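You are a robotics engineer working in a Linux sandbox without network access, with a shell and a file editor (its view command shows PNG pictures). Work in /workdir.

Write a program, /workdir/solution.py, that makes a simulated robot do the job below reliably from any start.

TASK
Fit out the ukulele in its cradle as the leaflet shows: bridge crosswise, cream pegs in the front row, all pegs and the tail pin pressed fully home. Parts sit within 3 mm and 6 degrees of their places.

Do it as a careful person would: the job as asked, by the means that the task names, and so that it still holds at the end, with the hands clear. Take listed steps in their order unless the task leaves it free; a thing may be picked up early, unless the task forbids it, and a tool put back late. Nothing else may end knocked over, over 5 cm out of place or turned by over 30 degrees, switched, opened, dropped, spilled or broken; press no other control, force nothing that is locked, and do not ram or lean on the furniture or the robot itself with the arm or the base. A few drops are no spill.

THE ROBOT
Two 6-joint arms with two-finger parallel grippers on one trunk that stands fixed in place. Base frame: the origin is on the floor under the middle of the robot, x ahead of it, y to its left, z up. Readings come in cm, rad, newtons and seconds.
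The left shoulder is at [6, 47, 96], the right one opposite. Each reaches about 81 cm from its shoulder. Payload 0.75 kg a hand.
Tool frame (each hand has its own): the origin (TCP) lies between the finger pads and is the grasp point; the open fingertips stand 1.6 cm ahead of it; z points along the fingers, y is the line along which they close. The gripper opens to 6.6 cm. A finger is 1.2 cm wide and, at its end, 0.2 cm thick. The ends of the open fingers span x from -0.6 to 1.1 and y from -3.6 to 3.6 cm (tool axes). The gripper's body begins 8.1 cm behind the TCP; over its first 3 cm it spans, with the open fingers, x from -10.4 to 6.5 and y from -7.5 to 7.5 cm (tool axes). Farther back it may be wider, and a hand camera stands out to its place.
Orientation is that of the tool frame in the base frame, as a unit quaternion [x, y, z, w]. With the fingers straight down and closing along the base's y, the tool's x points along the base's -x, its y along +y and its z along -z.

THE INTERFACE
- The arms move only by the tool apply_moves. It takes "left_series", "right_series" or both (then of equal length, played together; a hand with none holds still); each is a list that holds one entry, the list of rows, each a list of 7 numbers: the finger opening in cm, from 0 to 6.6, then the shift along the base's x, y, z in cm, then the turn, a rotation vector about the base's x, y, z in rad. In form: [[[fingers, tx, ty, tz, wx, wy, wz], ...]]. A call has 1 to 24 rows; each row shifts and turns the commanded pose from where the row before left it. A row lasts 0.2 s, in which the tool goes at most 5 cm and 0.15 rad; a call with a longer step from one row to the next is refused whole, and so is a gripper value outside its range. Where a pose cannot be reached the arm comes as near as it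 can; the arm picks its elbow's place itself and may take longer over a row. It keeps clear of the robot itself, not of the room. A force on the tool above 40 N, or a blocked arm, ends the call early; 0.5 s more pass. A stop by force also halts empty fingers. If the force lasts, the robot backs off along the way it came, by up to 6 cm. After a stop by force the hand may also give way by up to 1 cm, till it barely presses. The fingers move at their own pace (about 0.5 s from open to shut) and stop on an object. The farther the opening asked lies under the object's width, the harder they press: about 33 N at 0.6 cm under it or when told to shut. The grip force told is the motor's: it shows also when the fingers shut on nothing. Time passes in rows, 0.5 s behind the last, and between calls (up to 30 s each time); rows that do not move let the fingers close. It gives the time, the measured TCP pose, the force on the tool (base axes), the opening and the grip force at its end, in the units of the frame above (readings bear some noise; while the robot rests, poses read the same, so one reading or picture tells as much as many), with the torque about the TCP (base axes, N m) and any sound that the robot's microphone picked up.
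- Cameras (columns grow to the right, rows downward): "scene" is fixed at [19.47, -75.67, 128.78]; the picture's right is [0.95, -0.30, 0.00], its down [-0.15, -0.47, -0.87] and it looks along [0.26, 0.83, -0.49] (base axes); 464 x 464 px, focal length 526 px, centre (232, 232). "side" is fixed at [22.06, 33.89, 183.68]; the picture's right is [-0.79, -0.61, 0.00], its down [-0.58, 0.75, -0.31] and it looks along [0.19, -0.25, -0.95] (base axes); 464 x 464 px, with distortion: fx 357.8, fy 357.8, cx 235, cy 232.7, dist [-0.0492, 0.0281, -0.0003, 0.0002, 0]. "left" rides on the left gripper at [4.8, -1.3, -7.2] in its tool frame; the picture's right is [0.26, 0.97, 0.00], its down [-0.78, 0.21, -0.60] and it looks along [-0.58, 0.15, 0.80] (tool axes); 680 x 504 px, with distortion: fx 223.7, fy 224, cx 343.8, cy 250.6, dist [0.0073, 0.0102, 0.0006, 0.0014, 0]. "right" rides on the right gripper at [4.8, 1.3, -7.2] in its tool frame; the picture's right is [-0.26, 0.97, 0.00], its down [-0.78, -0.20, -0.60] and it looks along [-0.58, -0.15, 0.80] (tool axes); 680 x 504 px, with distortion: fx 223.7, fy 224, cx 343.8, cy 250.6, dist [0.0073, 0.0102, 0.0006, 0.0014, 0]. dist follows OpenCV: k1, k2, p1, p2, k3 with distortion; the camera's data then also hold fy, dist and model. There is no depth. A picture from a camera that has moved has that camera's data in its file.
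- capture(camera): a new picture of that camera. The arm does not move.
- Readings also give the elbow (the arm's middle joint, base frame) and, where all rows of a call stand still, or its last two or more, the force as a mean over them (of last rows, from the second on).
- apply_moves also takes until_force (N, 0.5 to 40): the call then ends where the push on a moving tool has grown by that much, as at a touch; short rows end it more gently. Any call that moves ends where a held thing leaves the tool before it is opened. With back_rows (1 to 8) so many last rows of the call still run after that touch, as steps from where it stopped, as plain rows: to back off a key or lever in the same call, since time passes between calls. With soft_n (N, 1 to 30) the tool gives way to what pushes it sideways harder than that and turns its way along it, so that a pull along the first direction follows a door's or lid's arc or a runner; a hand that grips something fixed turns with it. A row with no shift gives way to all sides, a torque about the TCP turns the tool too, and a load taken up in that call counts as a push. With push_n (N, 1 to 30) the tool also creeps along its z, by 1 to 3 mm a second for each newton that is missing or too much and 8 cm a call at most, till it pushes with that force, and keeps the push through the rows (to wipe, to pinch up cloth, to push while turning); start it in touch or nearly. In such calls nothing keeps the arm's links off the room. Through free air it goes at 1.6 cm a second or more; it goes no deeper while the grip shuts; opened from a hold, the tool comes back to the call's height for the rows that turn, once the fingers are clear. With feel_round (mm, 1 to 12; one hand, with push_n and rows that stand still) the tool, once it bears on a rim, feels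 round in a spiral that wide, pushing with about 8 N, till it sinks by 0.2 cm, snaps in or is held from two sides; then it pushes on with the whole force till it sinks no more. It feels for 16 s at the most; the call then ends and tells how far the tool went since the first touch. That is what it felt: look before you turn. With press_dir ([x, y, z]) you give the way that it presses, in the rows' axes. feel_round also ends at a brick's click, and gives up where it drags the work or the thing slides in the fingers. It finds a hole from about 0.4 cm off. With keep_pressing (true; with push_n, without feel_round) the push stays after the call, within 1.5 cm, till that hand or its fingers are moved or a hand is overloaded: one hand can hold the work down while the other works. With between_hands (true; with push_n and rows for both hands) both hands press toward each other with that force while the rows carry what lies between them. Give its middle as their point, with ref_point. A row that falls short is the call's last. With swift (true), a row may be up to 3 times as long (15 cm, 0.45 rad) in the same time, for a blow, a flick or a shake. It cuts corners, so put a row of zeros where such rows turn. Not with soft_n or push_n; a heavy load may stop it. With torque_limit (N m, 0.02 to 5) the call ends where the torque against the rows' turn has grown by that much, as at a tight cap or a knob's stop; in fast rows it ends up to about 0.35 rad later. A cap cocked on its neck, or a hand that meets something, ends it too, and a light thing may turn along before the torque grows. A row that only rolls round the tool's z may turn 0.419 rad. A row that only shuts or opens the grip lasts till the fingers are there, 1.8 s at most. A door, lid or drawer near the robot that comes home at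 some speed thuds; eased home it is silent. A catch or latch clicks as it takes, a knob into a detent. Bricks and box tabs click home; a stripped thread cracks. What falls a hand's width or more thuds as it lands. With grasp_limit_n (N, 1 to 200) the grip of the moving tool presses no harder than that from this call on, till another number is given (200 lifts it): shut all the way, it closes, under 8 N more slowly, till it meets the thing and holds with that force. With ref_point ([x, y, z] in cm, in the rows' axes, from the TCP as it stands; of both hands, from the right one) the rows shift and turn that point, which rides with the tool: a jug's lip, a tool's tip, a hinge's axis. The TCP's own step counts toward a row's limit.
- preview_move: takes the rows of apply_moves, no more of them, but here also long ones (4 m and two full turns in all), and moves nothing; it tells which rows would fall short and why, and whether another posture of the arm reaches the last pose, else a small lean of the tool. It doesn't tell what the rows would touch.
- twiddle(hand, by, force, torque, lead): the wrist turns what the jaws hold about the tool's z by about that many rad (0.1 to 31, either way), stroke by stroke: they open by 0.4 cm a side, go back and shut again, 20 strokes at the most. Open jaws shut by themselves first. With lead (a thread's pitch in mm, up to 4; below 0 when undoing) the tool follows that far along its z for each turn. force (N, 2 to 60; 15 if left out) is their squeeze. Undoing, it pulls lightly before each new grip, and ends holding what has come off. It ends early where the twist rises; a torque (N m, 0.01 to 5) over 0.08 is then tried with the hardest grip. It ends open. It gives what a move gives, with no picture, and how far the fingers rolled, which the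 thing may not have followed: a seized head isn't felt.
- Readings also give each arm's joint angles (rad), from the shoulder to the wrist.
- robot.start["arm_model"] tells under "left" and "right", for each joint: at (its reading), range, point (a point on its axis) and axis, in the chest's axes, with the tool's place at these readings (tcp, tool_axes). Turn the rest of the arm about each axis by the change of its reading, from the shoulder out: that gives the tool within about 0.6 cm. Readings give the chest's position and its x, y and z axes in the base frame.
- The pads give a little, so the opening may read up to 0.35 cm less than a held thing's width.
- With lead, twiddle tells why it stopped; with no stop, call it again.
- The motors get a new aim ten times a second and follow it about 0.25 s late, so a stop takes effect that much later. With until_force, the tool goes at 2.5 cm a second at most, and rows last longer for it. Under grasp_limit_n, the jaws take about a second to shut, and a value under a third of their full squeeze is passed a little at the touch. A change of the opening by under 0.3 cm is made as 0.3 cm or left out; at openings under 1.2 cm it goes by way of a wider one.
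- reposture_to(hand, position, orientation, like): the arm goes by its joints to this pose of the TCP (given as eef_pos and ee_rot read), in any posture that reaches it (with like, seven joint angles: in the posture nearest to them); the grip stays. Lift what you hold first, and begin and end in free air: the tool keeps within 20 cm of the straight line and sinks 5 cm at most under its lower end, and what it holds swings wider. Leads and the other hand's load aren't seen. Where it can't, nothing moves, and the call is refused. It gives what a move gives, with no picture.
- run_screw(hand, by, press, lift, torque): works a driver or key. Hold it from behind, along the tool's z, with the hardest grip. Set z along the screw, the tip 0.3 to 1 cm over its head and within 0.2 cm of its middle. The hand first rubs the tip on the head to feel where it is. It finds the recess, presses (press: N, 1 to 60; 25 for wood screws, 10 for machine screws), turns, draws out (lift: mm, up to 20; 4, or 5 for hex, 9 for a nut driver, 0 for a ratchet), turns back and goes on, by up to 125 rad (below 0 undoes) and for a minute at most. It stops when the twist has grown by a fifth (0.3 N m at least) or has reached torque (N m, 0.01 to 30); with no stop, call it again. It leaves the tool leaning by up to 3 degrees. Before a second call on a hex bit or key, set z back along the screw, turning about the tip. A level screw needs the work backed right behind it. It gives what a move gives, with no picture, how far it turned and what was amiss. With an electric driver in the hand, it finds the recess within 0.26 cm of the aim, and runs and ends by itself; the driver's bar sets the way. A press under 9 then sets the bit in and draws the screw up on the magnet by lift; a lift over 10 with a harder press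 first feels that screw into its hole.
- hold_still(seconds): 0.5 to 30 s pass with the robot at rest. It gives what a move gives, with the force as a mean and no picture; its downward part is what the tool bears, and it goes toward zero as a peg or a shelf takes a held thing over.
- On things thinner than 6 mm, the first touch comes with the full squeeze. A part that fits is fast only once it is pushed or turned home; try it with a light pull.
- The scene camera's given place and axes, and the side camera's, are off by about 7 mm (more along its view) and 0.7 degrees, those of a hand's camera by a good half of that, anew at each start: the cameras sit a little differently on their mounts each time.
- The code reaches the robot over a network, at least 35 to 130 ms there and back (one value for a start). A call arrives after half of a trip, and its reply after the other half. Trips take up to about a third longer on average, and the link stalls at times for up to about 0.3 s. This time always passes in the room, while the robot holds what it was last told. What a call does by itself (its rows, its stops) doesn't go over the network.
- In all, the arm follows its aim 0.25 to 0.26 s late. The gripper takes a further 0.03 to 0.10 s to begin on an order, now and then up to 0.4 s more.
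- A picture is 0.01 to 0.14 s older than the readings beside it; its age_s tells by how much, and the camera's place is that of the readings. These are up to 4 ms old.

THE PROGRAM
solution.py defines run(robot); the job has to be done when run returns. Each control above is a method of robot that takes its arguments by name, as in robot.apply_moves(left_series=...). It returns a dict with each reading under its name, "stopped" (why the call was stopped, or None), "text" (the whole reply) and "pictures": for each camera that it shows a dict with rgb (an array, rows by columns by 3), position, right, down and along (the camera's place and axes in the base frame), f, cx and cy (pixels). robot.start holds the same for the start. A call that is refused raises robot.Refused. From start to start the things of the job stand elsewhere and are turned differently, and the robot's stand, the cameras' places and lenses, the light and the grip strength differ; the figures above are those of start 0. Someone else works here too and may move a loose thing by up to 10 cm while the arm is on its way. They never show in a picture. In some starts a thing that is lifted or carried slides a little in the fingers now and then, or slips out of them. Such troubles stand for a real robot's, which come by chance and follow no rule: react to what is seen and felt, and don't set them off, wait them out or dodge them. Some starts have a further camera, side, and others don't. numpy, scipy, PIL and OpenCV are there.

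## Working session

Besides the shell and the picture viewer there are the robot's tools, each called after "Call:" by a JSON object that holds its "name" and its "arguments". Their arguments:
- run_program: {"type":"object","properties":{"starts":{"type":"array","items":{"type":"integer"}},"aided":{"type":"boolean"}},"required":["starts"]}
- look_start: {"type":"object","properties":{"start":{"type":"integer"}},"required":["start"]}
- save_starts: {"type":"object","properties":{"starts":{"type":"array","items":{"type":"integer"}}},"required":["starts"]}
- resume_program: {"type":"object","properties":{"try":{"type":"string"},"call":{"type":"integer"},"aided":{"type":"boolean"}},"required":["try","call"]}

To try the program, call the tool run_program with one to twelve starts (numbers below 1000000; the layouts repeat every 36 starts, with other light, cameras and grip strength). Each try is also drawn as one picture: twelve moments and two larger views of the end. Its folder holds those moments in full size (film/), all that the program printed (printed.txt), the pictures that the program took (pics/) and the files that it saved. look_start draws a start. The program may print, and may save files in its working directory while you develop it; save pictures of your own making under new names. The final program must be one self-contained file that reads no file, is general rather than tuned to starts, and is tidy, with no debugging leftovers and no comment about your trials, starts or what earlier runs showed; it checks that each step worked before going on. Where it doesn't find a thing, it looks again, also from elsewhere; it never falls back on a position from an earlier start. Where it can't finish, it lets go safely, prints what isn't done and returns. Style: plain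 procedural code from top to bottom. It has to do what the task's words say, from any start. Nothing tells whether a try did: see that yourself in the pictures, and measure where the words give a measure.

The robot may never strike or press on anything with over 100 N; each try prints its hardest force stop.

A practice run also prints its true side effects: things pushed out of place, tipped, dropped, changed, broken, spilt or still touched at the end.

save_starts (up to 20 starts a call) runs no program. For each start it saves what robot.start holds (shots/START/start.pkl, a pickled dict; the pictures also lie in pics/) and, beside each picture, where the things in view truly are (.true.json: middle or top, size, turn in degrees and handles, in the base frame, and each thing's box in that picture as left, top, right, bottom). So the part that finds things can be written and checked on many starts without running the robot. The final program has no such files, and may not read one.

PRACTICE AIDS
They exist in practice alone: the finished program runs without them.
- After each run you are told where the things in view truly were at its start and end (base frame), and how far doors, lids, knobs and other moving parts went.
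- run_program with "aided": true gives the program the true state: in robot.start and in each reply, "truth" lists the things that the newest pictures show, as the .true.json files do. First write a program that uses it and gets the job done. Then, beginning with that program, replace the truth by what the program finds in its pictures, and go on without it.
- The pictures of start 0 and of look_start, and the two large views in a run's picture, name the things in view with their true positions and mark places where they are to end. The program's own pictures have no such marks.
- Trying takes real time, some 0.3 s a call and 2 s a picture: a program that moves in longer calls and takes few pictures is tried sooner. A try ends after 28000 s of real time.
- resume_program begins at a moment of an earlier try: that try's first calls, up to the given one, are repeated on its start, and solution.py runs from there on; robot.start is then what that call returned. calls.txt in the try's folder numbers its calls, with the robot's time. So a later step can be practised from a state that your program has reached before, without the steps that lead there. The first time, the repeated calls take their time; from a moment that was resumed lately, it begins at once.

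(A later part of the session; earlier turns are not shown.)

```bash
cd /workdir; cat src/80_job.py; cat t35.py; cat ws.py; cat t60.py; cat lg.sh; cat dev/hooks.py
```

```text
# ---------------------------------------------------------------- the job


def missing(world):
    return [thing for thing in world["things"].values() if not known(thing)]


def accounted_for(part):
    return known(part) and known(part["host"])


def find(world, part):
    """Looks for a part, and for what it goes into, round where the part last was, then over the whole table."""
    for dx, dy, height in ((0, 0, 9), (-4, 7, 12), (-4, -7, 12), (-9, 0, 16), (6, 0, 12)) if "last" in part else ():
        x, y = np.clip(part["last"][:2] + [dx, dy], *WORK_AREA)
        arm, tool = reach_for(world["arms"], np.array([x, y, TABLE_HEIGHT + 3 + height]))
        call_up(world, arm)
        arm["opening"] = WIDE_OPEN
        travel(world, arm, tool)
        take_stock(world, look(world, arm))
        if accounted_for(part):
            return True
    for jitter in (0, 3, -3):
        survey(world, lambda *_: accounted_for(part), jitter)
    return accounted_for(part)


def choose_plan(world, part):
    """Straight to the seat, or by way of the table if no one grip will do."""
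    plan = plan_transfer(world, part)
    if plan["cost"] > AWKWARD:
        relay = plan_relay(world, part)
        if relay["cost"] + AWKWARD / 2 < plan["cost"]:
            return relay
    return plan


def carry_out(world, part, plan):
    """One go at a plan, which ends with the hand empty. True if the part was let go in its seat."""
    arm, world["heard"] = plan["arm"], ""
    part["tried"].append(plan["start"] @ plan["grip"])
    picked = pick(world, part, plan)
    if picked and "relay" in plan:
        set_down(world, part, plan["relay"])
    elif picked and install(world, part):
        return True
    if held(part):
        put_aside(world, part)
    if part["on"] is arm:
        if not held(part):
            move(world, arm, shifted(arm["local"], 3 * UP), pace=1.0, free=False)
        forget(world, part)
        fingers_to(world, arm, WIDE_OPEN)
    return False


def fit_part(world, part):
    """Takes a part to its seat, and starts anew when it goes astray. A push fit that is in its hole is never drawn out again."""
    doubts = 0
    for _ in range(12):
        lost = not known(part)
        if not (accounted_for(part) or find(world, part)):
            return False
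        if lost and "hand" in part and in_seat(part):
            part["hand"] = overlook(world, part, 0)["arm"]
        else:
            plan = choose_plan(world, part)
            if plan["cost"] > HOPELESS:
                doubts += 1
                if doubts > 2:
                    return False
                forget(world, part)
                continue
            if not carry_out(world, part, plan):
                continue
        if make_sure(world, part):
            return True
        if part["pushes"] and known(part) and in_seat(part):
            return False
    return False


def run(robot):
    world = set_up(robot)
    for arm in world["arms"]:
        regain(world, arm)
    survey(world, lambda arm, k: k >= 3 and (arm["name"] == "left" or not missing(world)))
    world["begun"] = True
    for part in world["parts"]:
        host = part["host"]
        part["done"] = host.get("done", True) and fit_part(world, part)
        if part["done"] and "host" in host and not is_home(host):
            del host["done"]
            host["done"] = fit_part(world, host)
        if not known(world["things"]["ukulele"]):
            break
    for arm in world["arms"]:
        park(world, arm)
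    undone = [part["name"] for part in world["parts"] if not part.get("done")]
    print("Not done: " + ", ".join(undone) if undone else "The ukulele is fitted out.")
from ws import *
if sys.argv[1]=='ghost':
    for run,name,ks in (('021_start19','nut',(48,52,54,55,70,73,80,82,83)),('021_start14','medallion 1',(75,76,79,82)),('021_start19','medallion 1',(128,129,130,131,132))):
        for k in ks:
            w,v,D=world_at(run,k,drop=(name,)); w['begun']=True; t=w['things'][name]; t['hand']=v['arm']
            r=search(w,v,t); print(run,k,r,*((place_of(t)[:3,3].round(2),round(lean(place_of(t))),in_seat(t),'%.2f'%sighting(w,v,t)['share']) if r else ()))
else:
    for run in sys.argv[2:]:
        for k in range(8):
            D,_=load(run,k); new=[n for n in D['after'] if n not in D['before'] and kind(n) in('soundboard','fretboard','nut','medallion','rack','block')]
            out=''
            for n in new:
                drop=[n]+[m for m in D['after'] if (n=='rack' and ('peg' in m or 'pin' in m)) or (n=='block' and m=='saddle') or (n=='medallion 1' and m=='medallion 2' and m in new)]
                w,v,D=world_at(run,k,drop=drop); t=w['things'][n]; cr=standing_out(v,t['form'],D['after'][n]); r=search(w,v,t)
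                out+=' %s %s c%.2f'%(n[:3],'%.1f'%np.linalg.norm(place_of(t)[:3,3]-D['after'][n][:3,3]) if r else 'MISS',cr)
            if out: print(run[4:],k,out)
"""rebuilds a world from a saved look"""
from lv import *
class R: pass
def world_at(run,k,key='after',drop=()):
    D,v=load(run,k); r=R(); r.start=pickle.load(open('/workdir/shots/0/start.pkl','rb')); w=set_up(r); A=D[key]
    arm=w['things'][D['hand']]; table=w['things']['table']; table['local']=D['after']['table']; w['cov'][table['slot'],table['slot']]=spread([0,0,0.05],0)
    arm['mount']=inv(D['after'][D['hand']])@D['cam']; arm['width']=D['width']
    put(w,arm,D['after'][D['hand']],spread(0.15,0.4) if np.abs(D['after'].get('ukulele',np.eye(4))-D['before'].get('ukulele',np.eye(4))).max()>0 else spread(0.4,1.2))
    for n,T in A.items():
        t=w['things'][n]
        if 'form' in t and n not in drop: put(w,t,T,spread(0.05,0.3),table)
    arm['placed']=True; v.update(arm=arm); return w,v,D
def explain(w,v,name):
    t=w['things'][name]; t['local']=None; H=height_map(w,t); table=w['things']['table']; slant=t.get('slant',np.array([0.02,0.2,0.2])); rough=0.4+np.ptp(corners_of(t['form']))/40
    for T in guesses(w,v,t,H):
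        cam=sway(w,table,T[:3,3])-sway(w,v['arm'],T[:3,3]); cov=spread([rough,rough,slant[0]],[*slant[1:],10],about(2,heading(T)*DEG))+cam@w['cov']@cam.T
        f=fit(v,t['form'],T,cov,in_the_way(w,v,t),tries=1); print('  guess',T[:3,3].round(1),round(heading(T)),round(lean(T)),'->',f['pose'][:3,3].round(1),round(heading(f['pose'])),'%.2f/%d worth %.2f'%(f['share'],f['count'],worth(t,f)))
if __name__=='__main__':
    for k in sys.argv[3:]:
        w,v,D=world_at(sys.argv[1],int(k)); print(k); explain(w,v,sys.argv[2])
from lv import *
ims=[]; L=[a.split('/') for a in sys.argv[1:]]
for run,k in L:
    d,v=load(run,int(k)); ims.append(draw(v,placed(d)+[(v['fingers'],d['after'][d['hand']])],sc=1,gamma=0.8)[::-1,::-1])
mont(ims,3,'/workdir/v/a.png',0.85,[r[9:]+'/'+k for r,k in L])
#!/bin/bash
# lg.sh RUNDIR FROM TO [pattern]
awk -v a=${2:--1} -v b=${3:-9999} '$1>=a && $1<=b' /workdir/runs/$1/log.txt | grep -E "${4:-.}" | sed -E 's/, / /g; s/-0\.0([] ])/0\1/g; s/ 0\.0([] ])/ 0\1/g; s/apply_moves //; s/see_held/H/; s/see_standing/S/' | cut -c1-${W:-170}


import pickle, time, traceback
LOG, MOVES, CLOCK, BUDGET = [], [], [0.0], dict(looks=450, wall=3600)
_look, _fit, _run = look, fit, run
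OUT = open("log.txt", "w")
def fmt(a):
    return " ".join(str(np.round(x, 2).tolist() if isinstance(x, np.ndarray) else round(float(x), 2) if isinstance(x, (float, np.floating)) else x) for x in a)
def say(*a):
    OUT.write("%d " % (len(LOG) - 1) + fmt(a) + "\n"); OUT.flush()
def snapshot(world):
    return {n: place_of(t) for n, t in world["things"].items() if known(t)}
def close_log(world):
    if LOG and "after" not in LOG[-1]:
        LOG[-1]["after"] = snapshot(world); LOG[-1]["cam"] = LOG[-1].pop("view")["pose"]
        pickle.dump(LOG[-1], open("look%03d.pkl" % (len(LOG) - 1), "wb")); LOG[-1] = dict(after=0)
class Spy:
    def __init__(s, robot): s.robot, s.start, s.Refused, s.calls = robot, robot.start, robot.Refused, 0
    def __getattr__(s, name):
        def call(**k):
            r = getattr(s.robot, name)(**k); s.last = r; s.calls += 1; CLOCK[0] = r.get("time", CLOCK[0])
            extra = {k: v for k, v in r.items() if not k.startswith(("left_", "right_", "chest")) and k not in ("text", "pictures", "time", "truth", "taken", "stops so far") and "allow a turn" not in k and v is not None}
            if extra: say("call", s.calls, name, str(extra)[:300])
            return r
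        return call
def look(world, arm):
    close_log(world)
    if len(LOG) > BUDGET["looks"] or time.time() - T0 > BUDGET["wall"]: raise RuntimeError("budget")
    LOG.append(dict(fits=[], hand=arm["name"], width=arm["width"], before=snapshot(world), call=world["robot"].calls))
    view = _look(world, arm); r = world["robot"].last
    pic = dict(r["pictures"][arm["name"]]); pic["rgb"] = cv2.imencode(".png", pic["rgb"])[1]
    LOG[-1].update(picture=pic, view=view, q=arm["q"], truth=r.get("truth"))
    return view
def fit(view, form, T, cov, others=(), start=None, tries=3):
    f = _fit(view, form, T, cov, others, start, tries)
    if LOG and "fits" in LOG[-1]:
        kind = [k for k, v in KINDS.items() if v["form"] is form]
        LOG[-1]["fits"].append((kind[0] if kind else "fingers", T, cov, f))
    return f
_send, SENDS = send, []
def send(world, arm, aims, **o):
    close_log(world)
    r = _send(world, arm, aims, **o); SENDS.append((len(LOG), arm["name"], arm["aim"], arm["q"], len(aims))); arm["force"] = np.array(world["robot"].last[arm["name"] + "_contact_force"])
    return r
def shares():
    return " ".join("%s %.2f/%d" % (k[:3], f["share"], f["count"]) for k, _, _, f in LOG[-1].get("fits", [])[-3:])
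_follow = follow
def follow(world, arm, path, free=True, newtons=0):
    rec = dict(hand=arm["name"], q0=arm["q"], aim0=arm["aim"], path=np.array(path), lags=arm["lags"].copy(), free=free, newtons=newtons, look=len(LOG), astray=arm["astray"])
    r = _follow(world, arm, path, free, newtons)
    MOVES.append(dict(rec, q=arm["q"], aim=arm["aim"], ran=r, force=arm["force"], links=arm["links"]))
    return r
def where(part):
    if not known(part) or not known(part["host"]): return ["?"]
    S = seat_of(part, part["depth"]); d = twist_to(S, place_of(part)); o = radial(part["hand"], S); B = np.array([o, np.cross(UP, o), UP])
    if part["kind"] in ("nut", "saddle"): B = np.array([np.sign(S[0, 0]) * S[:3, 0], np.sign(S[1, 1]) * S[:3, 1], UP])
    return ["%+.2f %+.2f" % tuple((B @ d[:3])[:2]), "h %+.2f %+.2f" % (over_rim(part).min(), over_rim(part).max()), "r %+.1f %+.1f %+.1f" % tuple(B @ d[3:] / DEG)]
def traced(name, tell):
    inner = globals()[name]
    def outer(world, *a, **k):
        c = world["robot"].calls; r = inner(world, *a, **k); say(name, *tell(r, world["robot"].calls - c, *a)); return r
    globals()[name] = outer
traced("see_held", lambda r, n, p: [*where(p), "F", p["hand"]["force"].round(0).astype(int), "w", p["hand"]["width"], (inv(p["hand"]["local"]) @ place_of(p))[:3, 3], shares()])
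traced("see_standing", lambda r, n, a, p: [r, place_of(p)[:3, 3] if known(p) else None, shares()])
traced("line_up", lambda r, n, p, *a: [n, *where(p)])
traced("sink", lambda r, n, p, by, *a: [by, *where(p), p["hand"]["force"].round(0).astype(int)])
traced("inspect", lambda r, n, v, p: [p["name"], r, "proud", proud(p), *where(p), shares()])
traced("enter", lambda r, n, p, c: ["-----", p["name"], r, n])
traced("push_in", lambda r, n, p: [n, *where(p)])
traced("press", lambda r, n, p, f: [f])
traced("pick", lambda r, n, p, pl: [p["name"], r, pl["arm"]["name"], "cost", pl["cost"], "w", pl["width"], "tilt", np.arcsin(-(pl["goal"] @ pl["grip"])[2, 0]) / DEG, "relay" in pl])
traced("set_down", lambda r, n, p, g: [r, g[0]["pose"][:3, 3], place_of(p)[:3, 3] if known(p) else None, lean(place_of(p)) if known(p) else None, shares()])
traced("find", lambda r, n, p: [p["name"], r, *([place_of(p)[:3, 3], lean(place_of(p))] if r else [])])
traced("survey", lambda r, n, *a: [n])
traced("fit_part", lambda r, n, p: ["=====", p["name"], r, n, "calls; now", WORLD[0]["robot"].calls, "t", CLOCK[0], "cpu", time.process_time(), "wall", time.time() - T0])
WORLD, T0, _set_up = [], time.time(), set_up
def set_up(robot):
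    WORLD.append(_set_up(Spy(robot))); return WORLD[0]
def run(robot):
    try: _run(robot)
    except Exception: print(traceback.format_exc()[-500:] if "budget" not in traceback.format_exc() else "budget")
    close_log(WORLD[0]); pickle.dump(MOVES, open("moves.pkl", "wb")); pickle.dump(SENDS, open("sends.pkl", "wb"))
    print(len(LOG), "looks", WORLD[0]["robot"].calls, "calls", round(CLOCK[0]), "s; wall", round(time.time() - T0))
```

```bash
cd /workdir; rm -f v/a.png; python3 t60.py 038_start227/0 038_start227/1 038_start227/2 038_start227/3 038_start227/4 038_start227/5; ./lg.sh 038_start227 0 60 | grep -v sink | head -60
```

```text
5 survey 15
6 S True [59.58 34.47 74.12] uku 0.73/17 sou 0.96/387 sou 0.96/387
7 S True [59.58 34.47 74.12] uku 0.60/15 sou 0.82/317 sou 0.82/317
8 H -14.09 +23.77 h -1.04 -0.95 r +0.1 +0.7 -89.6 F [21 -1 -9] w 1.71 [0.85 -0.01 2.65] uku 1.00/12 sou 0.79/268 sou 0.77/265
8 pick soundboard True left cost 0.55 w 1.8 tilt 28.19 False
9 H -0.42 +0.57 h +4.88 +5.98 r +1.7 +6.1 +1.3 F [-19 20 0] w 1.71 [0.86 -0.01 2.64] uku 0.96/635 sou 0.84/272
10 H -0.13 +0.09 h +1.56 +2.00 r +0.4 +2.5 +0.4 F [4 -4 5] w 1.71 [0.86 -0.01 2.64] uku 0.97/920 sou 0.90/281
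11 H -0.19 +0.11 h +0.69 +1.13 r +0.4 +2.5 +0.4 F [3 -4 5] w 1.71 [0.86 -0.01 2.64] uku 0.96/927 sou 0.90/282
11 line_up 2 -0.19 +0.11 h +0.69 +1.13 r +0.4 +2.5 +0.4
12 H +0.01 -0.06 h -0.66 -0.26 r 0 +2.3 0 F [-13 14 7] w 1.71 [0.86 -0.01 2.64] uku 0.95/989 sou 0.82/168
12 push_in 0 +0.01 -0.06 h -0.66 -0.26 r 0 +2.3 -0.0
12 enter ----- soundboard True 14
13 inspect soundboard True proud 0.04 +0.05 -0.05 h -0.60 -0.56 r +0.0 +0.2 -0.2 uku 0.95/1108 sou 0.92/262
13 fit_part ===== soundboard True 34 calls; now 51 t 100.5 cpu 21.33 wall 155.17
15 S False [79.44 56.83 74.14] fre 0.23/31 fre 0.17/22 fre 0.29/73
16 S False [79.44 56.83 74.14] fre 0.15/69 fre 0.25/27 fre 0.33/76
16 pick fretboard False left cost 3.3 w 4.2 tilt 30.0 True
22 survey 3
22 survey 0
22 survey 0
22 find fretboard True [74.83 56.11 74.52] 0.29
24 S False [74.81 56.1 74.52] fre 0.41/181 fre 0.19/19 fre 0.34/134
25 S True [74.1 56.29 74.61] fre 0.50/254 fre 0.50/254 fre 0.50/276
25 H -42.72 +58.73 h -0.97 -0.74 r +1.0 +0.5 -90.3 F [7 1 -8] w 0 [-3.26 0 3.47] 
25 pick fretboard False left cost 2.17 w 4.2 tilt 25.0 True
31 survey 3
31 survey 0
31 survey 0
31 find fretboard True [72.86 56.5 74.54] 2.83
33 S False [72.85 56.49 74.54] fre 0.06/6 fre 0.00/0 fre 0.36/111
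34 S False [72.85 56.49 74.54] fre 0.12/18 fre 0.00/0 fre 0.34/123
34 pick fretboard False left cost 2.66 w 4.2 tilt 15.0 True
40 survey 3
40 survey 0
40 survey 0
40 find fretboard True [75.01 56.42 74.52] 0.59
42 S False [75.0 56.41 74.52] fre 0.35/139 fre 0.00/0 fre 0.38/154
43 S True [75.22 56.83 74.35] fre 0.43/163 fre 0.00/0 fre 0.55/261
43 H -42.65 +59.53 h -1.67 -1.56 r +0.1 +3.5 -90.2 F [24 3 -8] w 0 [-0.95 0 3.09] 
43 pick fretboard False left cost 3.8 w 4.2 tilt 35.0 True
49 survey 3
49 survey 0
49 survey 0
49 find fretboard True [72.34 56.59 74.51] 1.44
51 S False [72.34 56.58 74.51] fre 0.13/39 fre 0.00/0 fre 0.34/102
52 S False [72.34 56.58 74.51] fre 0.20/31 fre 0.00/0 fre 0.33/133
52 pick fretboard False left cost 3.52 w 4.2 tilt 10.0 True
58 survey 3
58 survey 0
58 survey 0
58 find fretboard True [77.33 56.51 74.53] 0.6
60 S True [77.02 56.71 74.44] fre 0.20/22 fre 0.00/0 fre 0.41/187
```

View /workdir/v/a.png

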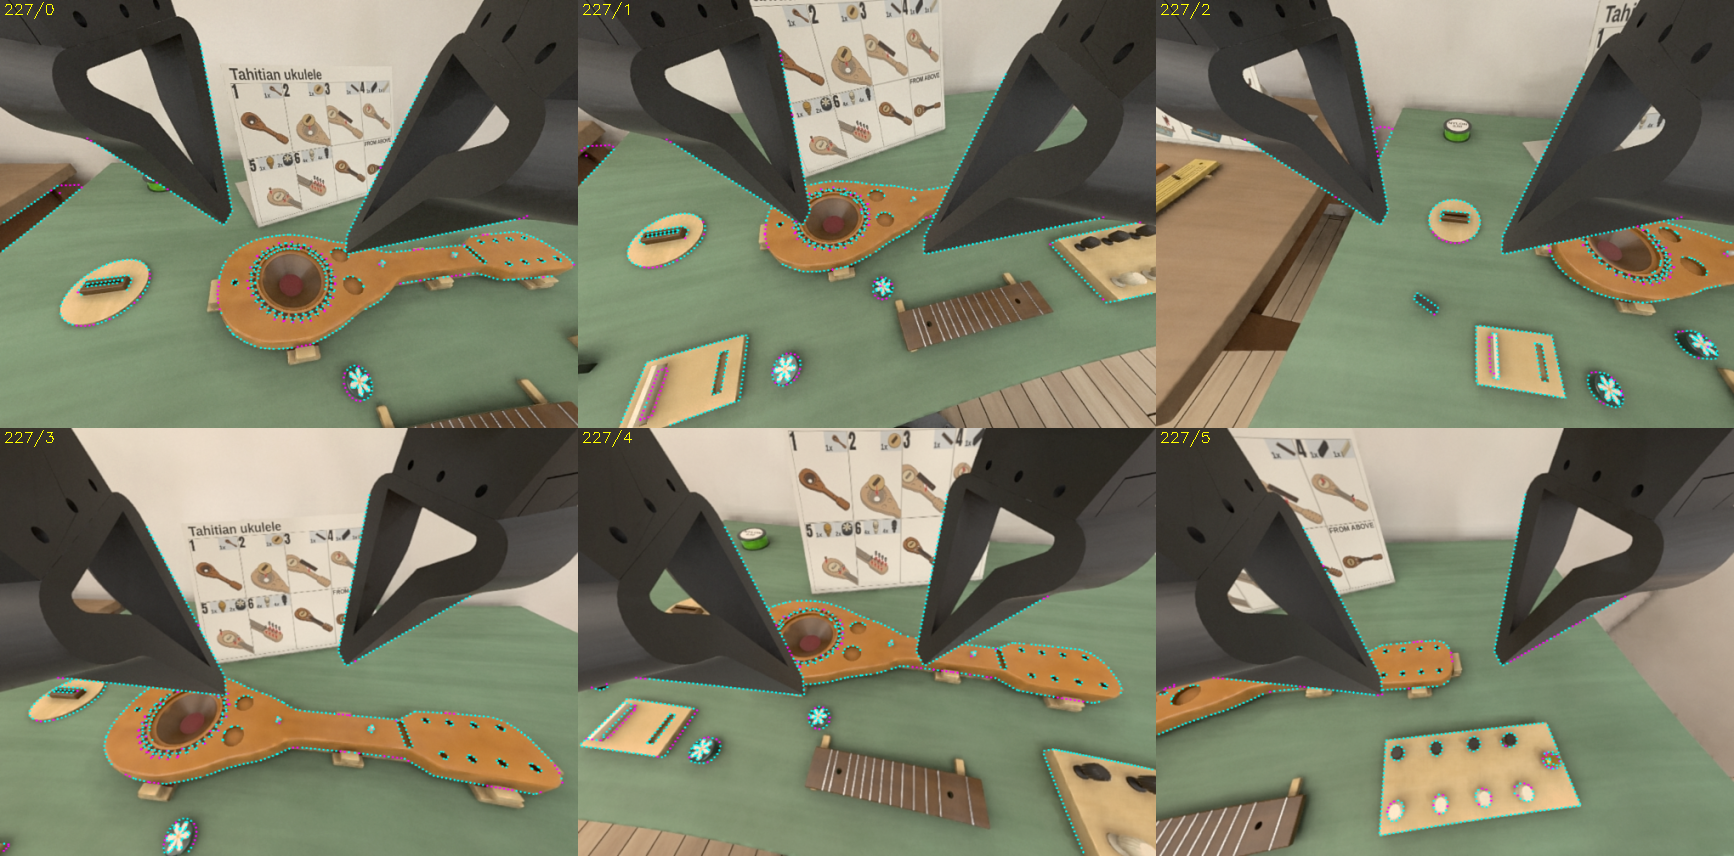

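```bash
cd /workdir; cat src/50_arm.py; cat lv.py; ls runs | tail -30; ls runs/038_start227 | grep -v look | head -20
```

```text
# ---------------------------------------------------------------- the arms
# A joint rests short of its aim by its sag and friction. That lag is learnt for either way of moving and added to the aim.

LAGS = np.array([[0, -1.1, -0.5, 0, 0, 0], [0.11, 1.05, 0.45, 0.15, 0.25, 0.14]]).T * DEG
LAG_DOUBT = np.array([[0.1, 0.4, 0.4, 0.15, 0.2, 0.15], [0.05, 0.25, 0.15, 0.08, 0.1, 0.08]]).T * DEG
LAG_SCATTER = np.array([0.1, 0.16, 0.19, 0.14, 0.18, 0.16]) * DEG
LAG_DRIFT = np.array([0.01, 0.05, 0.06, 0.04, 0.06, 0.05]) * DEG
STIFFNESS = np.array([100, 265, 300, 40, 75, 15]) * 100.0
WIDE_OPEN = 6.6
LEAST_BEND = 0.4
SHOULDER, PITCH = 1, 4
FINE_JOINTS = [0, SHOULDER, PITCH, 5]


def camera_pose(picture):
    u, _, v = np.linalg.svd(np.array([picture["right"], picture["down"], picture["along"]]).T)
    return pose(picture["position"], u @ v)


def add_arm(world, hand):
    start = world["robot"].start
    links, q = links_of(start, hand), np.array(start[hand + "_joint angles"])[TURNING]
    mount = inv(tool_at(links, q)) @ camera_pose(start["pictures"][hand])
    arm = add_thing(world, hand, links=links, q=q, aim=q, lags=LAGS.copy(), lag_cov=LAG_DOUBT[..., None] ** 2 * np.eye(2),
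                    opening=WIDE_OPEN, width=start[hand + "_width"], mount=mount, told_mount=mount, looked_from=q, astray=True)
    put(world, arm, tool_at(links, q), spread(0.5, 3))
    return arm


def misreading(arm):
    return twist_to(tool_at(arm["links"], arm["q"]), arm["local"])


def as_read(arm, T):
    """What the arm reads when its tool is truly at T (one pose or a stack)."""
    error, T = misreading(arm), np.array(T)
    T[..., :3, 3] -= error[:3]
    T[..., :3, :3] = turn(-error[3:]) @ T[..., :3, :3]
    return T


def note_joints(arm, q):
    arm.update(local=twisted(tool_at(arm["links"], q), misreading(arm)), q=q)


def note(world, reply):
    """Takes in a reply. The tool's place is read more finely than the joints, and so refines them."""
    for arm in world["arms"]:
        q = np.array(reply[arm["name"] + "_joint angles"])[TURNING]
        T, points, axes = skeleton(arm["links"], q)
        note_joints(arm, q + np.linalg.pinv(np.cross(axes, T[:3, 3] - points).T, 0.1) @ (reply[arm["name"] + "_eef_pos"] - T[:3, 3]))
        arm["width"] = reply[arm["name"] + "_width"]
    world["heard"] += str(reply.get("heard"))


def lag_terms(arm, q, way):
    """What sag and friction count for in the lags of joints that have moved that way. The shoulder's grow with the reach."""
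    reach = np.linalg.norm((tool_at(arm["links"], q)[:3, 3] - arm["links"]["shoulder"])[:2])
    return np.c_[np.ones(6), way] * np.array([1, reach / 50, 1, 1, 1, 1])[:, None]


def learn_lags(arm, way):
    terms = lag_terms(arm, arm["q"], way)
    for j in np.flatnonzero(way):
        cov, miss = arm["lag_cov"][j], arm["aim"][j] - arm["q"][j] - terms[j] @ arm["lags"][j]
        gain = cov @ terms[j] / max(terms[j] @ cov @ terms[j] + LAG_SCATTER[j] ** 2, abs(miss) * LAG_SCATTER[j] / 2)
        arm["lags"][j] += gain * miss
        cov -= np.outer(gain, terms[j] @ cov)


def send(world, arm, aims, **options):
    """Plays joint aims, a row each. True if they all ran."""
    rows = []
    for aim in aims:
        step = twist_to(tool_at(arm["links"], arm["aim"]), tool_at(arm["links"], aim))
        count = int(max(np.linalg.norm(step[:3]) / 4.8, np.linalg.norm(step[3:]) / 0.14)) + 1
        rows += [[float(arm["opening"]), *(step / count).tolist()]] * count
        arm["aim"] = aim
    for first in range(0, len(rows), 24):
        reply = world["robot"].apply_moves(**{arm["name"] + "_series": [rows[first:first + 24]]}, **options)
        note(world, reply)
        if reply["stopped"] or any("out of reach" in key for key in reply):
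            for other in world["arms"]:
                other.update(aim=other["q"] + (lag_terms(other, other["q"], [0, -0.7, -0.7, 0, 0, 0]) * other["lags"]).sum(1), astray=True)
            return False
    return True


def bearing_down(arm, newtons):
    """How far the aim has to lie beyond the joints for the fingertips to press straight down with that force."""
    T, points, axes = skeleton(arm["links"], arm["q"])
    return np.cross(axes, carry(T, FINGERTIP) - points) @ (-newtons * UP) / STIFFNESS


def follow(world, arm, path, free=True, newtons=0):
    """Takes the joints along a path, ending with that push, for which the shoulder is never aimed upward.
    In free air the lags are learnt from where the joints come to rest."""
    last, stroke, aims = arm["q"], np.zeros(6), []
    for k, q in enumerate(path):
        step = (q - last) * (np.abs(q - last) > 0.05 * DEG)
        last, stroke = last + step, step + stroke * (step * stroke >= 0)
        way = np.sign(stroke)
        if newtons:
            way[SHOULDER] = max(way[SHOULDER], 0)
        lag = (lag_terms(arm, q, way) * arm["lags"]).sum(1)
        aims += [] if aims else [arm["q"] + lag]
        aims.append(q + lag + bearing_down(arm, newtons * (k + 1) / len(path)))
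    arm["lag_cov"][:, 0, 0] += LAG_DRIFT ** 2 * np.linalg.norm(np.abs(np.diff([arm["q"], *path], axis=0)).sum(0)) / DEG
    ran = send(world, arm, aims + aims[-1:])
    if ran and free and not arm["astray"]:
        learn_lags(arm, np.sign(stroke) * (np.abs(stroke) > 0.3 * DEG))
    return ran


def relax(world, arm):
    """Takes the push off whatever the hand bears on."""
    if not arm["astray"]:
        follow(world, arm, [arm["q"]], free=False)


def path_through(arm, goals, pace):
    """Joint angles along straight lines through true poses of the tool, eased at each of them."""
    links, path = arm["links"], [arm["q"]]
    for goal in goals:
        a, b = path[-1], joints_for(links, as_read(arm, goal))
        A, B = tool_at(links, a), tool_at(links, b)
        count = 1 + int(np.ceil(1.5 * max(np.linalg.norm(B[:3, 3] - A[:3, 3]) / pace, np.abs(b - a).max() / 0.12)))
        for share in np.arange(1, count + 1) / count:
            share = share * share * (3 - 2 * share)
            path.append(joints_for(links, pose(A[:3, 3] + share * (B[:3, 3] - A[:3, 3]), tool_at(links, a + share * (b - a))[:3, :3])))
    return [within_reach(links, q, LEAST_BEND) for q in path[1:]]


def move(world, arm, *goals, pace=3.5, free=True, newtons=0):
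    return follow(world, arm, path_through(arm, goals, pace), free, newtons)


def steer(world, arm, goal, within, free=True):
    """Moves till the readings have the tool at the goal."""
    for _ in range(4):
        if not move(world, arm, goal, pace=1.0, free=free) or np.linalg.norm(arm["local"][:3, 3] - goal[:3, 3]) < within:
            break


def regain(world, arm):
    """After a stop the commanded pose is unknown: sets it anew, in free air."""
    for _ in range(3):
        if not arm["astray"]:
            return
        aim = within_reach(arm["links"], joints_for(arm["links"], shifted(tool_at(arm["links"], arm["q"]), 1.5 * UP)), 0.6)
        T = tool_at(arm["links"], aim)
        try:
            note(world, world["robot"].reposture_to(hand=arm["name"], position=T[:3, 3].tolist(), like=np.insert(aim, 2, 0).tolist(),
                                                    orientation=Rotation.from_matrix(T[:3, :3]).as_quat().tolist()))
            arm.update(aim=aim, astray=False)
        except world["robot"].Refused:
            send(world, arm, [aim + [0, -0.15, 0.2, 0, 0, 0]])


def fingers_to(world, arm, opening):
    arm["opening"] = float(np.clip(opening, 0, WIDE_OPEN))
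    return send(world, arm, [arm["aim"]] * 3)


def look(world, arm):
    """A picture of the hand's camera, by which the hand is placed against the ukulele if that shows."""
    picture = world["robot"].capture(camera=arm["name"])["pictures"][arm["name"]]
    note_joints(arm, joints_for(arm["links"], camera_pose(picture) @ inv(arm["told_mount"])))
    gone = twist_to(tool_at(arm["links"], arm["looked_from"]), tool_at(arm["links"], arm["q"]))
    far = np.linalg.norm(gone[:3]) + 8 * np.linalg.norm(gone[3:])
    loosen(world, arm, spread(min(0.05 + 0.025 * far, 0.5), min(0.15 + 0.07 * far, 1.5)))
    arm["looked_from"] = arm["q"]
    view = dict(read_picture(picture), arm=arm, pose=arm["local"] @ arm["mount"], fingers=fingers_shape(arm["width"]))
    if arm["mount"] is arm["told_mount"]:
        find_mount(world, view)
    arm["placed"] = locate(world, view, world["things"]["ukulele"], 0.55, spread(0.7, 2.5), loose=arm)
    return view


def find_mount(world, view):
    """Places the camera on its hand by the fingers in its picture."""
    arm = view["arm"]
    found = fit(dict(view, pose=arm["told_mount"]), view["fingers"], np.eye(4), lever(spread(0.35, 0.4), -arm["told_mount"][:3, 3]))
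    if found["share"] > 0.7:
        arm["mount"] = inv(found["pose"]) @ arm["told_mount"]
        view["pose"] = arm["local"] @ arm["mount"]
        loosen(world, arm, spread(0.4, 0.4))


def pointing(arm, x, y, z, tilt, swing=0.5):
    """The tool at a place, leaning by that many degrees: straight ahead (swing 0), or away from its shoulder (swing 1)."""
    bearing = np.arctan2(*(np.array([x, y]) - arm["links"]["shoulder"][:2])[::-1])
    return pose([x, y, z], about(2, swing * bearing) @ about(1, (180 - tilt) * DEG))


"""lv.py RUN looks... [r=radius px] [c=thing to centre on] [raw] [full]"""
from eng import *
def load(run,k):
    d=pickle.load(open(glob.glob(f'/workdir/runs/{int(run):03d}_*/look{k:03d}.pkl')[0] if '_' not in str(run) else f'/workdir/runs/{run}/look{k:03d}.pkl','rb'))
    d['picture']['rgb']=cv2.imdecode(d['picture']['rgb'],1); v=read_picture(d['picture']); v['pose']=d['cam']; v['fingers']=fingers_shape(d['width']); return d,v
def kind(n): return n if n in KINDS else n[:-2]
def placed(d,key='after'): return [(KINDS[kind(n)]['form'],T) for n,T in d[key].items() if kind(n) in KINDS]
if __name__=='__main__':
    o=dict(a.split('=') for a in sys.argv[2:] if '=' in a); ims=[]; ks=[int(a) for a in sys.argv[2:] if a.isdigit()]
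    for k in ks:
        d,v=load(sys.argv[1],k); A=d['after'][d['hand']]; r=int(o.get('r',45)); sc=1 if 'full' in sys.argv else max(2,int(240/r))
        im=draw(v,[] if 'raw' in sys.argv else placed(d)+[(v['fingers'],A)],sc=sc,gamma=float(o.get('g',0.8)))
        P={**d['before'],**d['after']}[o['c'].replace('_',' ')][:3,3] if 'c' in o else carry(A,[0.6,0,3])
        ims.append(im[::-1,::-1] if 'full' in sys.argv else cropat(v,im,P,r,sc,int(o.get('s',380))))
    mont(ims,int(o.get('n',3 if 'full' in sys.argv else 5)),'/workdir/v/a.png',0.85 if 'full' in sys.argv else 1,ks)
036_start202
036_start203
036_start204
036_start205
036_start206
036_start207
036_start209
036_start211
037_start216
037_start217
037_start218
037_start224
037_start229
037_start232
037_start239
037_start243
037_start248
037_start249
038_start219
038_start220
038_start221
038_start222
038_start223
038_start225
038_start226
038_start227
038_start228
038_start230
038_start231
038_start233
calls.txt
film
film.png
log.txt
moves.pkl
pics
printed.txt
sends.pkl
solution.py
```

```bash
cd /workdir; cat src/75_hands.py
```

```text
# ---------------------------------------------------------------- taking and letting go


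def slackness(part, shift, degrees):
    """The covariance of a held part that may have slid or turned so much between the fingertips."""
    tool = part["on"]["local"]
    cov = spread([shift, min(shift / 4, 0.03), shift], [min(degrees / 3, 2.5), degrees, min(degrees / 2, 4)], tool[:3, :3])
    return lever(cov, place_of(part)[:3, 3] - carry(tool, FINGERTIP))


def held(part):
    return "hand" in part and part["on"] is part["hand"] and part["hand"]["width"] > 0.5 * part["pinched"]


def follow_host(world, view, part):
    """Finds a part's host anew if that is itself a part, which a touch may shift in its seat."""
    if "host" in part["host"]:
        loosen(world, part["host"], spread([0.02, 0.02, 0.005], [0.05, 0.05, 0.3]))
        locate(world, view, part["host"], 0.5, spread([0.15, 0.15, 0.05], [0.6, 0.6, 4]))


def see_held(world, part):
    """A look at a held part and at what lies under it. False if the part is no longer in the hand."""
    if not held(part):
        return False
    view = look(world, part["hand"])
    follow_host(world, view, part)
    loosen(world, part, slackness(part, 0.015, 0.4))
    any(locate(world, view, part, 0.45, slackness(part, *slack)) for slack in ((0.3, 8), (0.7, 20)))
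    return True


def see_standing(world, arm, part):
    """A look at a part that stands free or in its holder."""
    view, holder = look(world, arm), part["on"]
    part["last"] = place_of(part)[:3, 3]
    if not holder.get("stocked"):
        return review(world, view, part)
    shown = sum(locate(world, view, thing) for thing in world["things"].values() if holder is thing or holder is thing["on"])
    if shown and not (in_plain_view(world, view, part) and sighting(world, view, part)["share"] < 0.2):
        return True
    unstock(world, holder)
    return False


def pick(world, part, plan):
    """Takes the part with the planned grip. False if it is not where the plan has it, or is not in the hand afterwards."""
    arm, planned = plan["arm"], place_of(part)
    grip = inv(planned) @ plan["start"] @ plan["grip"]
    call_up(world, arm)
    arm["opening"] = min(plan["width"] + 2 * FINGER_ROOM + 0.2, WIDE_OPEN)
    seen = False
    for height in (5, 1.8):
        travel(world, arm, shifted(place_of(part) @ grip, height * UP))
        seen |= see_standing(world, arm, part)
        if not known(part) or np.any(apart(planned, place_of(part)) > [2, 12]):
            return False
    if not seen:
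        forget(world, part)
        return False
    steer(world, arm, place_of(part) @ grip, 0.18)
    fingers_to(world, arm, 0)
    holder = part["on"]
    part.update(hand=arm, pinched=plan["width"], origins=[dict(pose=place_of(part), drawback=0)] * (holder is world["things"]["table"]))
    off = (inv(arm["local"]) @ place_of(part) @ grip)[:3, 3] * [1, 0, 1]
    put(world, part, arm["local"] @ pose(off) @ inv(grip), np.zeros((6, 6)), arm)
    loosen(world, part, slackness(part, 0.1, 2))
    move(world, arm, shifted(arm["local"], 3 * UP), pace=1.0, free=False)
    if not held(part) and holder.get("stocked"):
        unstock(world, holder)
    return see_held(world, part)


def let_go(world, part, support):
    """Opens the fingers as wide as there is room for, and lifts the hand off the part."""
    arm, heights = part["hand"], widened(height_map(world, part), 0.2)
    relax(world, arm)
    openings = np.minimum(part["pinched"] + np.array([2.5, 1.6, 1.1, 0.7]), WIDE_OPEN)
    roomy = [w for w in openings if headroom(heights, arm["local"][None], *gripper_points(w))[0] > 0]
    put(world, part, place_of(part), spread(0.15, 3), support)
    fingers_to(world, arm, (roomy or openings[-1:])[0])
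    move(world, arm, shifted(arm["local"], 3.5 * UP), pace=1.0, free=False)


# ---------------------------------------------------------------- setting a part into its seat


def seat_of(part, lift=0.0):
    """The part's seat, turned the way round that is nearest to how the part is now."""
    seat = place_of(part["host"]) @ part["seat"]
    yaw = heading(inv(seat) @ place_of(part))
    return seat @ pose(lift * UP) @ spin("z", yaw if is_round(part) else part["alike"] * round(yaw / part["alike"]))


def over_rim(part):
    """How high the points of the part's foot are over the rim of its seat."""
    return carry(inv(seat_of(part, part["depth"])) @ place_of(part), part["foot"])[:, 2]


def off_seat(part):
    """How far the part's foot is aside of its seat."""
    return np.linalg.norm((carry(inv(seat_of(part)) @ place_of(part), part["foot"]) - part["foot"])[:, :2], axis=1).max()


def proud(part):
    return over_rim(part).max() + part["depth"]


def lead_of(part):
    """From where the part is to land to the middle of its seat."""
    seat = seat_of(part)
    return seat[:3, :3] @ (far_side(part["hand"], part, seat) * [*part["lead"], 0])


def caught(part):
    """Whether the whole foot is under the rim. One that shows below the bottom, or short of the middle, is that much higher."""
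    heights, short = over_rim(part), (seat_of(part) - place_of(part))[:3, 3] @ unit(lead_of(part))
    highest = heights.max() + max(-part["depth"] - heights.min(), 0) + max(short, 0) / 2
    return highest < -part["entry"] and off_seat(part) < 0.24 + part["entry"]


def joint_rates(part):
    """How a held part shifts, and turns about the vertical, with each joint."""
    arm = part["hand"]
    points, axes = skeleton(arm["links"], arm["q"])[1:]
    return np.c_[np.cross(axes, place_of(part)[:3, 3] - misreading(arm)[:3] - points), axes[:, 2]].T


def sink(world, part, by, shift=np.zeros(3), yaw=0.0):
    """Lowers a held part by the shoulder alone, while waist and wrist make up the rest of a shift and a turn.
    The elbow, which sticks, is left alone. Tells how far the part came down."""
    arm, before, rates = part["hand"], place_of(part)[2, 3], joint_rates(part)
    aim = arm["aim"].copy()
    aim[FINE_JOINTS] += np.linalg.solve(rates[:, FINE_JOINTS], [*shift, yaw])
    lag = lag_terms(arm, arm["q"], np.ones(6))[SHOULDER] @ arm["lags"][SHOULDER]
    aim[SHOULDER] = arm["q"][SHOULDER] + lag - by / rates[2, SHOULDER]
    send(world, arm, [(arm["aim"] + aim) / 2, aim])
    return before - place_of(part)[2, 3]


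def bottom_out(world, part, most):
    """Lowers a held part till it bears on something, or by that much."""
    push, end = 0.25, place_of(part)[2, 3] - most
    while push < 0.6 and place_of(part)[2, 3] > end and not part["hand"]["astray"]:
        push += 0.15 * (sink(world, part, push) < 0.06)


def line_up(world, part, cant, aside):
    """Brings the held part just over the near side of its seat, far side dipped. Gives the pose in which it is to land."""
    arm = part["hand"]
    for attempt in range(6):
        seat = seat_of(part, part["depth"])
        landing = shifted(canted(arm, part, seat, cant, part["foot"]), aside - lead_of(part))
        hover = shifted(landing, 0.7 * UP + 0.2 * radial(arm, seat))
        miss = twist_to(place_of(part), hover)
        if attempt and np.linalg.norm(miss[:2]) < 0.35 and abs(miss[2]) < 0.35 and np.linalg.norm(miss[3:]) < 1.5 * DEG:
            break
        if over_rim(part).min() < 0.2:
            move(world, arm, shifted(arm["local"], (0.8 - over_rim(part).min()) * UP), pace=0.4, free=False)
        regain(world, arm)
        steer(world, arm, hover @ inv(part["local"]), 0.2)
        if not see_held(world, part):
            break
    return landing


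def feel_in(world, part, landing):
    """Steers the held part down on the landing. From there it slides across the seat till it drops in or gets nowhere."""
    arm, push, stalls, lead = part["hand"], 0.2, 0, lead_of(part)
    for _ in range(30):
        heights = over_rim(part)
        if arm["astray"] or heights.max() < -part["entry"] - 0.18 or stalls > 4 + np.linalg.norm(lead) / 0.06:
            break
        miss = twist_to(place_of(part), shifted(landing, 2 * lead * (stalls > 0)))
        rates = joint_rates(part)[:3, SHOULDER]
        shift = (0.7 * (miss[:3] - min(miss[2], 0) * rates / rates[2])).clip(-0.08, 0.08) * [1, 1, 0]
        came = sink(world, part, max(push, heights.min() / 2), shift, 0 if is_round(part) or stalls else 0.6 * miss[5])
        if came > 0.05:
            push = 0.2
        elif over_rim(part).min() < -0.04 or push > 0.6:
            push, stalls = push + np.clip(part["bearing"] - push, -0.15, 0.15), stalls + 1
        else:
            push += 0.15


def bear_down(world, arm, goal, newtons, rocks=()):
    """Pushes straight down toward the goal, and eases off.
    A cocked peg jams, so till something snaps the wrist rocks to and fro by those degrees."""
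    pushing, aim = move(world, arm, goal, pace=0.3, free=False, newtons=newtons), arm["aim"]
    for degrees in rocks:
        if pushing and "snap" not in world["heard"]:
            end = aim + degrees * DEG * np.eye(6)[PITCH]
            pushing = send(world, arm, [*np.linspace(arm["aim"], end, 4 + int(4 * abs(degrees)))[1:], end])
    relax(world, arm)


def push_in(world, part):
    """Takes a part that has entered its seat as far down as the grip will. False if it has come out again."""
    if not part["pushes"]:
        bottom_out(world, part, over_rim(part).min() + part["depth"] + 0.05)
    for newtons, rocks in part["pushes"]:
        bear_down(world, part["hand"], seat_of(part, 0.2) @ inv(part["local"]), newtons, rocks)
        if "snap" in world["heard"]:
            break
        if see_held(world, part) and over_rim(part).min() > -0.15:
            return False
    return True


def enter(world, part, cant):
    """Offers the held part to its seat, a little farther off the middle each time, till its whole foot is in."""
    for attempt in range(10):
        aside = 0.05 * np.sqrt(attempt) * np.array([np.cos(2.4 * attempt), np.sin(2.4 * attempt), 0])
        landing = line_up(world, part, cant, aside)
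        if held(part):
            feel_in(world, part, landing)
        if not see_held(world, part):
            return False
        if caught(part) and push_in(world, part):
            return True
        if strain(part["hand"], landing @ inv(part["local"])) > HOPELESS:
            break
    return False


def inspect(world, view, part):
    """Measures how high and how straight a part sits in its seat. False if it does not show there."""
    follow_host(world, view, part)
    T = seat_of(part, 0.2) if known(part) else place_of(part["host"]) @ part["seat"]
    put(world, part, T, part["play"] + spread(0, [0, 0, 30 * is_round(part)]), part["host"])
    return locate(world, view, part, 0.55, part["askew"]) and proud(part) > -0.2


def in_seat(part):
    return over_rim(part).min() < -0.15 and off_seat(part) < 0.3


def is_home(part):
    return proud(part) < part["home"] and apart(seat_of(part), place_of(part))[1] < 4.5


def overlook(world, part, roll):
    """A slanting look at a part's seat, with the hand rolled by that many degrees."""
    top = carry(place_of(part["host"]) @ part["seat"], corners_of(part["form"])[:, 2].max() * UP)
    arm, tool = reach_for(world["arms"], top + 4 * UP)
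    tool = tool @ spin("z", roll)
    call_up(world, arm)
    arm["opening"] = WIDE_OPEN
    travel(world, arm, shifted(tool, 3.5 * tool[:3, 0] * [1, 1, 0]))
    return look(world, arm)


def poise(world, thing, point):
    """Brings shut fingertips just over a point of a thing. Gives the hand, and its pose with the fingertips on the base's origin."""
    arm, tool = reach_for(world["arms"], carry(place_of(thing), point))
    axes = tool[:3, :3]
    tool = pose(-axes @ (FINGERTIP - [np.clip(8 * axes[2, 0], -0.45, 0.45), 0, 0]), axes)
    call_up(world, arm)
    arm["opening"] = 0
    travel(world, arm, shifted(tool, carry(place_of(thing), point) + 2 * UP))
    look(world, arm)
    steer(world, arm, shifted(tool, carry(place_of(thing), point) + 0.5 * UP), 0.12)
    look(world, arm)
    return arm, tool


def hold_down(world, thing, point):
    """Parks a hand with its fingertips bearing lightly on a point of a thing."""
    arm, tool = poise(world, thing, point)
    move(world, arm, shifted(tool, carry(place_of(thing), point)), pace=0.3, free=False, newtons=5)
    arm["parked"] = True
    return arm


def press(world, part, newtons):
    """Presses on top of a part with the shut fingers, while the other hand holds the ukulele in its cradle if need be."""
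    top = corners_of(part["form"])[:, 2].max() * UP
    helpers = [hold_down(world, part["host"], point) for point in part.get("holds", ())]
    arm, tool = poise(world, part, top)
    bear_down(world, arm, shifted(tool, carry(seat_of(part, 0.2), top)), newtons, (-1.5, 1.2, -3, 2.4) if part["pushes"] else ())
    for hand in (arm, *helpers):
        move(world, hand, shifted(hand["local"], 2.5 * UP), pace=1.0, free=False)
        fingers_to(world, hand, 4)
        hand["parked"] = False
    return arm


def make_sure(world, part):
    """Checks that a part is home, and presses it while it is in its seat but not home. A push fit is home once it has snapped."""
    arm = part["hand"]
    for newtons in (*part["presses"], None):
        snapped = bool(part["pushes"]) and "snap" in world["heard"]
        seen = inspect(world, look(world, arm), part)
        if part["slotted"] or not (seen or snapped):
            seen = any(inspect(world, overlook(world, part, roll), part) for roll in (80, -80, 40, -40, 0))
        if snapped or seen and is_home(part):
            return True
        if not seen:
            forget(world, part)
        if not seen or not in_seat(part) or newtons is None:
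            return False
        arm = press(world, part, newtons)


def approach(world, part, goal):
    """Brings the held part over the goal, by way of a place from which the hand is placed against the ukulele."""
    arm, over = part["hand"], shifted(goal, (part["depth"] + 1.4) * UP)
    for offset in (part.get("lookout", (0, 0, 4)), (-4.5, 0, 4), (-7, 0, 9)):
        travel(world, arm, shifted(over, offset) @ inv(part["local"]), part)
        if not see_held(world, part):
            return False
        if arm["placed"]:
            break
    travel(world, arm, over @ inv(part["local"]), part)
    return see_held(world, part)


def install(world, part):
    """Carries the held part to its seat, sets it in and lets go. False if it did not get in."""
    goal = best_goal(world, part, seatings(part["hand"], part))
    if not (approach(world, part, goal["pose"]) and enter(world, part, goal["cant"])):
        return False
    let_go(world, part, part["host"])
    return True


# ---------------------------------------------------------------- setting a part down on the table


def bare_spots(world, arm, part):
    """Places in the middle of the table with room for the part, by a fresh picture. Those near the table's edge come last."""
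    call_up(world, arm)
    travel(world, arm, pointing(arm, *STATIONS[arm["name"]][1]), part if part["on"] is arm else None)
    view, level = look(world, arm), place_of(world["things"]["table"])[2, 3]
    spots = np.array([(x, y, level) for x in range(30, 56, 2) for y in range(-24, 25, 2)])
    room = np.linalg.norm(part["foot"], axis=1).max() + 2.2
    rings = np.vstack([at_height(circle(radius, n=16), 0) for radius in np.arange(0.3, room + 0.5, 0.5)])
    ahead = np.array([(x, y, 0) for x in (-6, -8, -10) for y in range(-8, 9, 2)])
    green = paint_map(view, PAINT["table"])
    bare, margin = (lookup(green, project(view, spots[:, None] + probes), cv2.BORDER_CONSTANT).mean(1) for probes in (rings, ahead))
    order, chosen = np.argsort(np.linalg.norm(spots[:, :2] - [42, 0], axis=1) + 25 * np.maximum(0.75 - margin, 0)), []
    for spot in spots[order[bare[order] > bare.max() - 0.03]]:
        chosen += [spot] * all(np.linalg.norm(spot - other) > 5 for other in chosen)
    return chosen


def resting(part, spot, tip, yaws):
    return [dict(pose=pose(spot) @ spin("z", yaw) @ lying(part, tip), drawback=AWKWARD / 2 * bool(tip)) for yaw in yaws]


def plan_relay(world, part):
    """The best plan to stand the part on the table where a hand takes it well to its seat, or else to lay it where it can be stood up."""
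    spots, best = bare_spots(world, reach_for(world["arms"], place_of(part)[:3, 3])[0], part), dict(cost=np.inf)
    for tip, period in part["lies"][:1 + (lean(place_of(part)) > 45)]:
        for spot in spots[:4 if tip else None] if best["cost"] > 1.5 * AWKWARD else ():
            for yaw in range(0, period if tip else part["alike"], 45):
                goals = resting(part, spot, tip, range(yaw, 360, period if tip else part["alike"]))
                plan = dict(plan_transfer(world, part, goals), relay=goals)
                if plan["cost"] < best["cost"]:
                    stood = resting(part, spot, 0, range(0, 360, 15)) if tip else None
                    plan["cost"] += plan_transfer(world, part, stood, goals[0]["pose"])["cost"]
                    best = min(best, plan, key=lambda plan: plan["cost"])
    return best


def set_down(world, part, goals):
    """Stands the held part on the table, in the one of the poses that suits the grip. Keeps hold of it if the hand can't get there."""
    arm, table = part["hand"], world["things"]["table"]
    goal = best_goal(world, part, goals)["pose"]
    travel(world, arm, shifted(goal, 2.5 * UP) @ inv(part["local"]), part)
    for gap in (1.0, 0.7):
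        if not see_held(world, part):
            return False
        regain(world, arm)
        steer(world, arm, shifted(goal, gap * UP) @ inv(part["local"]), 0.25)
    bottom_out(world, part, place_of(part)[2, 3] - goal[2, 3] + 1.8)
    if place_of(part)[2, 3] > goal[2, 3] + 2:
        return False
    let_go(world, part, table)
    loosen(world, part, spread([0.2, 0.2, 0.1], 3))
    return review(world, look(world, arm), part)


def put_aside(world, part):
    """Frees the hand of a part that did not get to its place: puts it back where it stood, or else wherever there is room."""
    move(world, part["hand"], shifted(part["hand"]["local"], 3 * UP), pace=1.0, free=False)
    if part["origins"]:
        set_down(world, part, part["origins"])
    if held(part):
        spots = bare_spots(world, part["hand"], part)
        goals = [goal for spot in spots for tip, _ in part["lies"][:2] for goal in resting(part, spot, tip, range(0, 360, 45))]
        set_down(world, part, goals)
```

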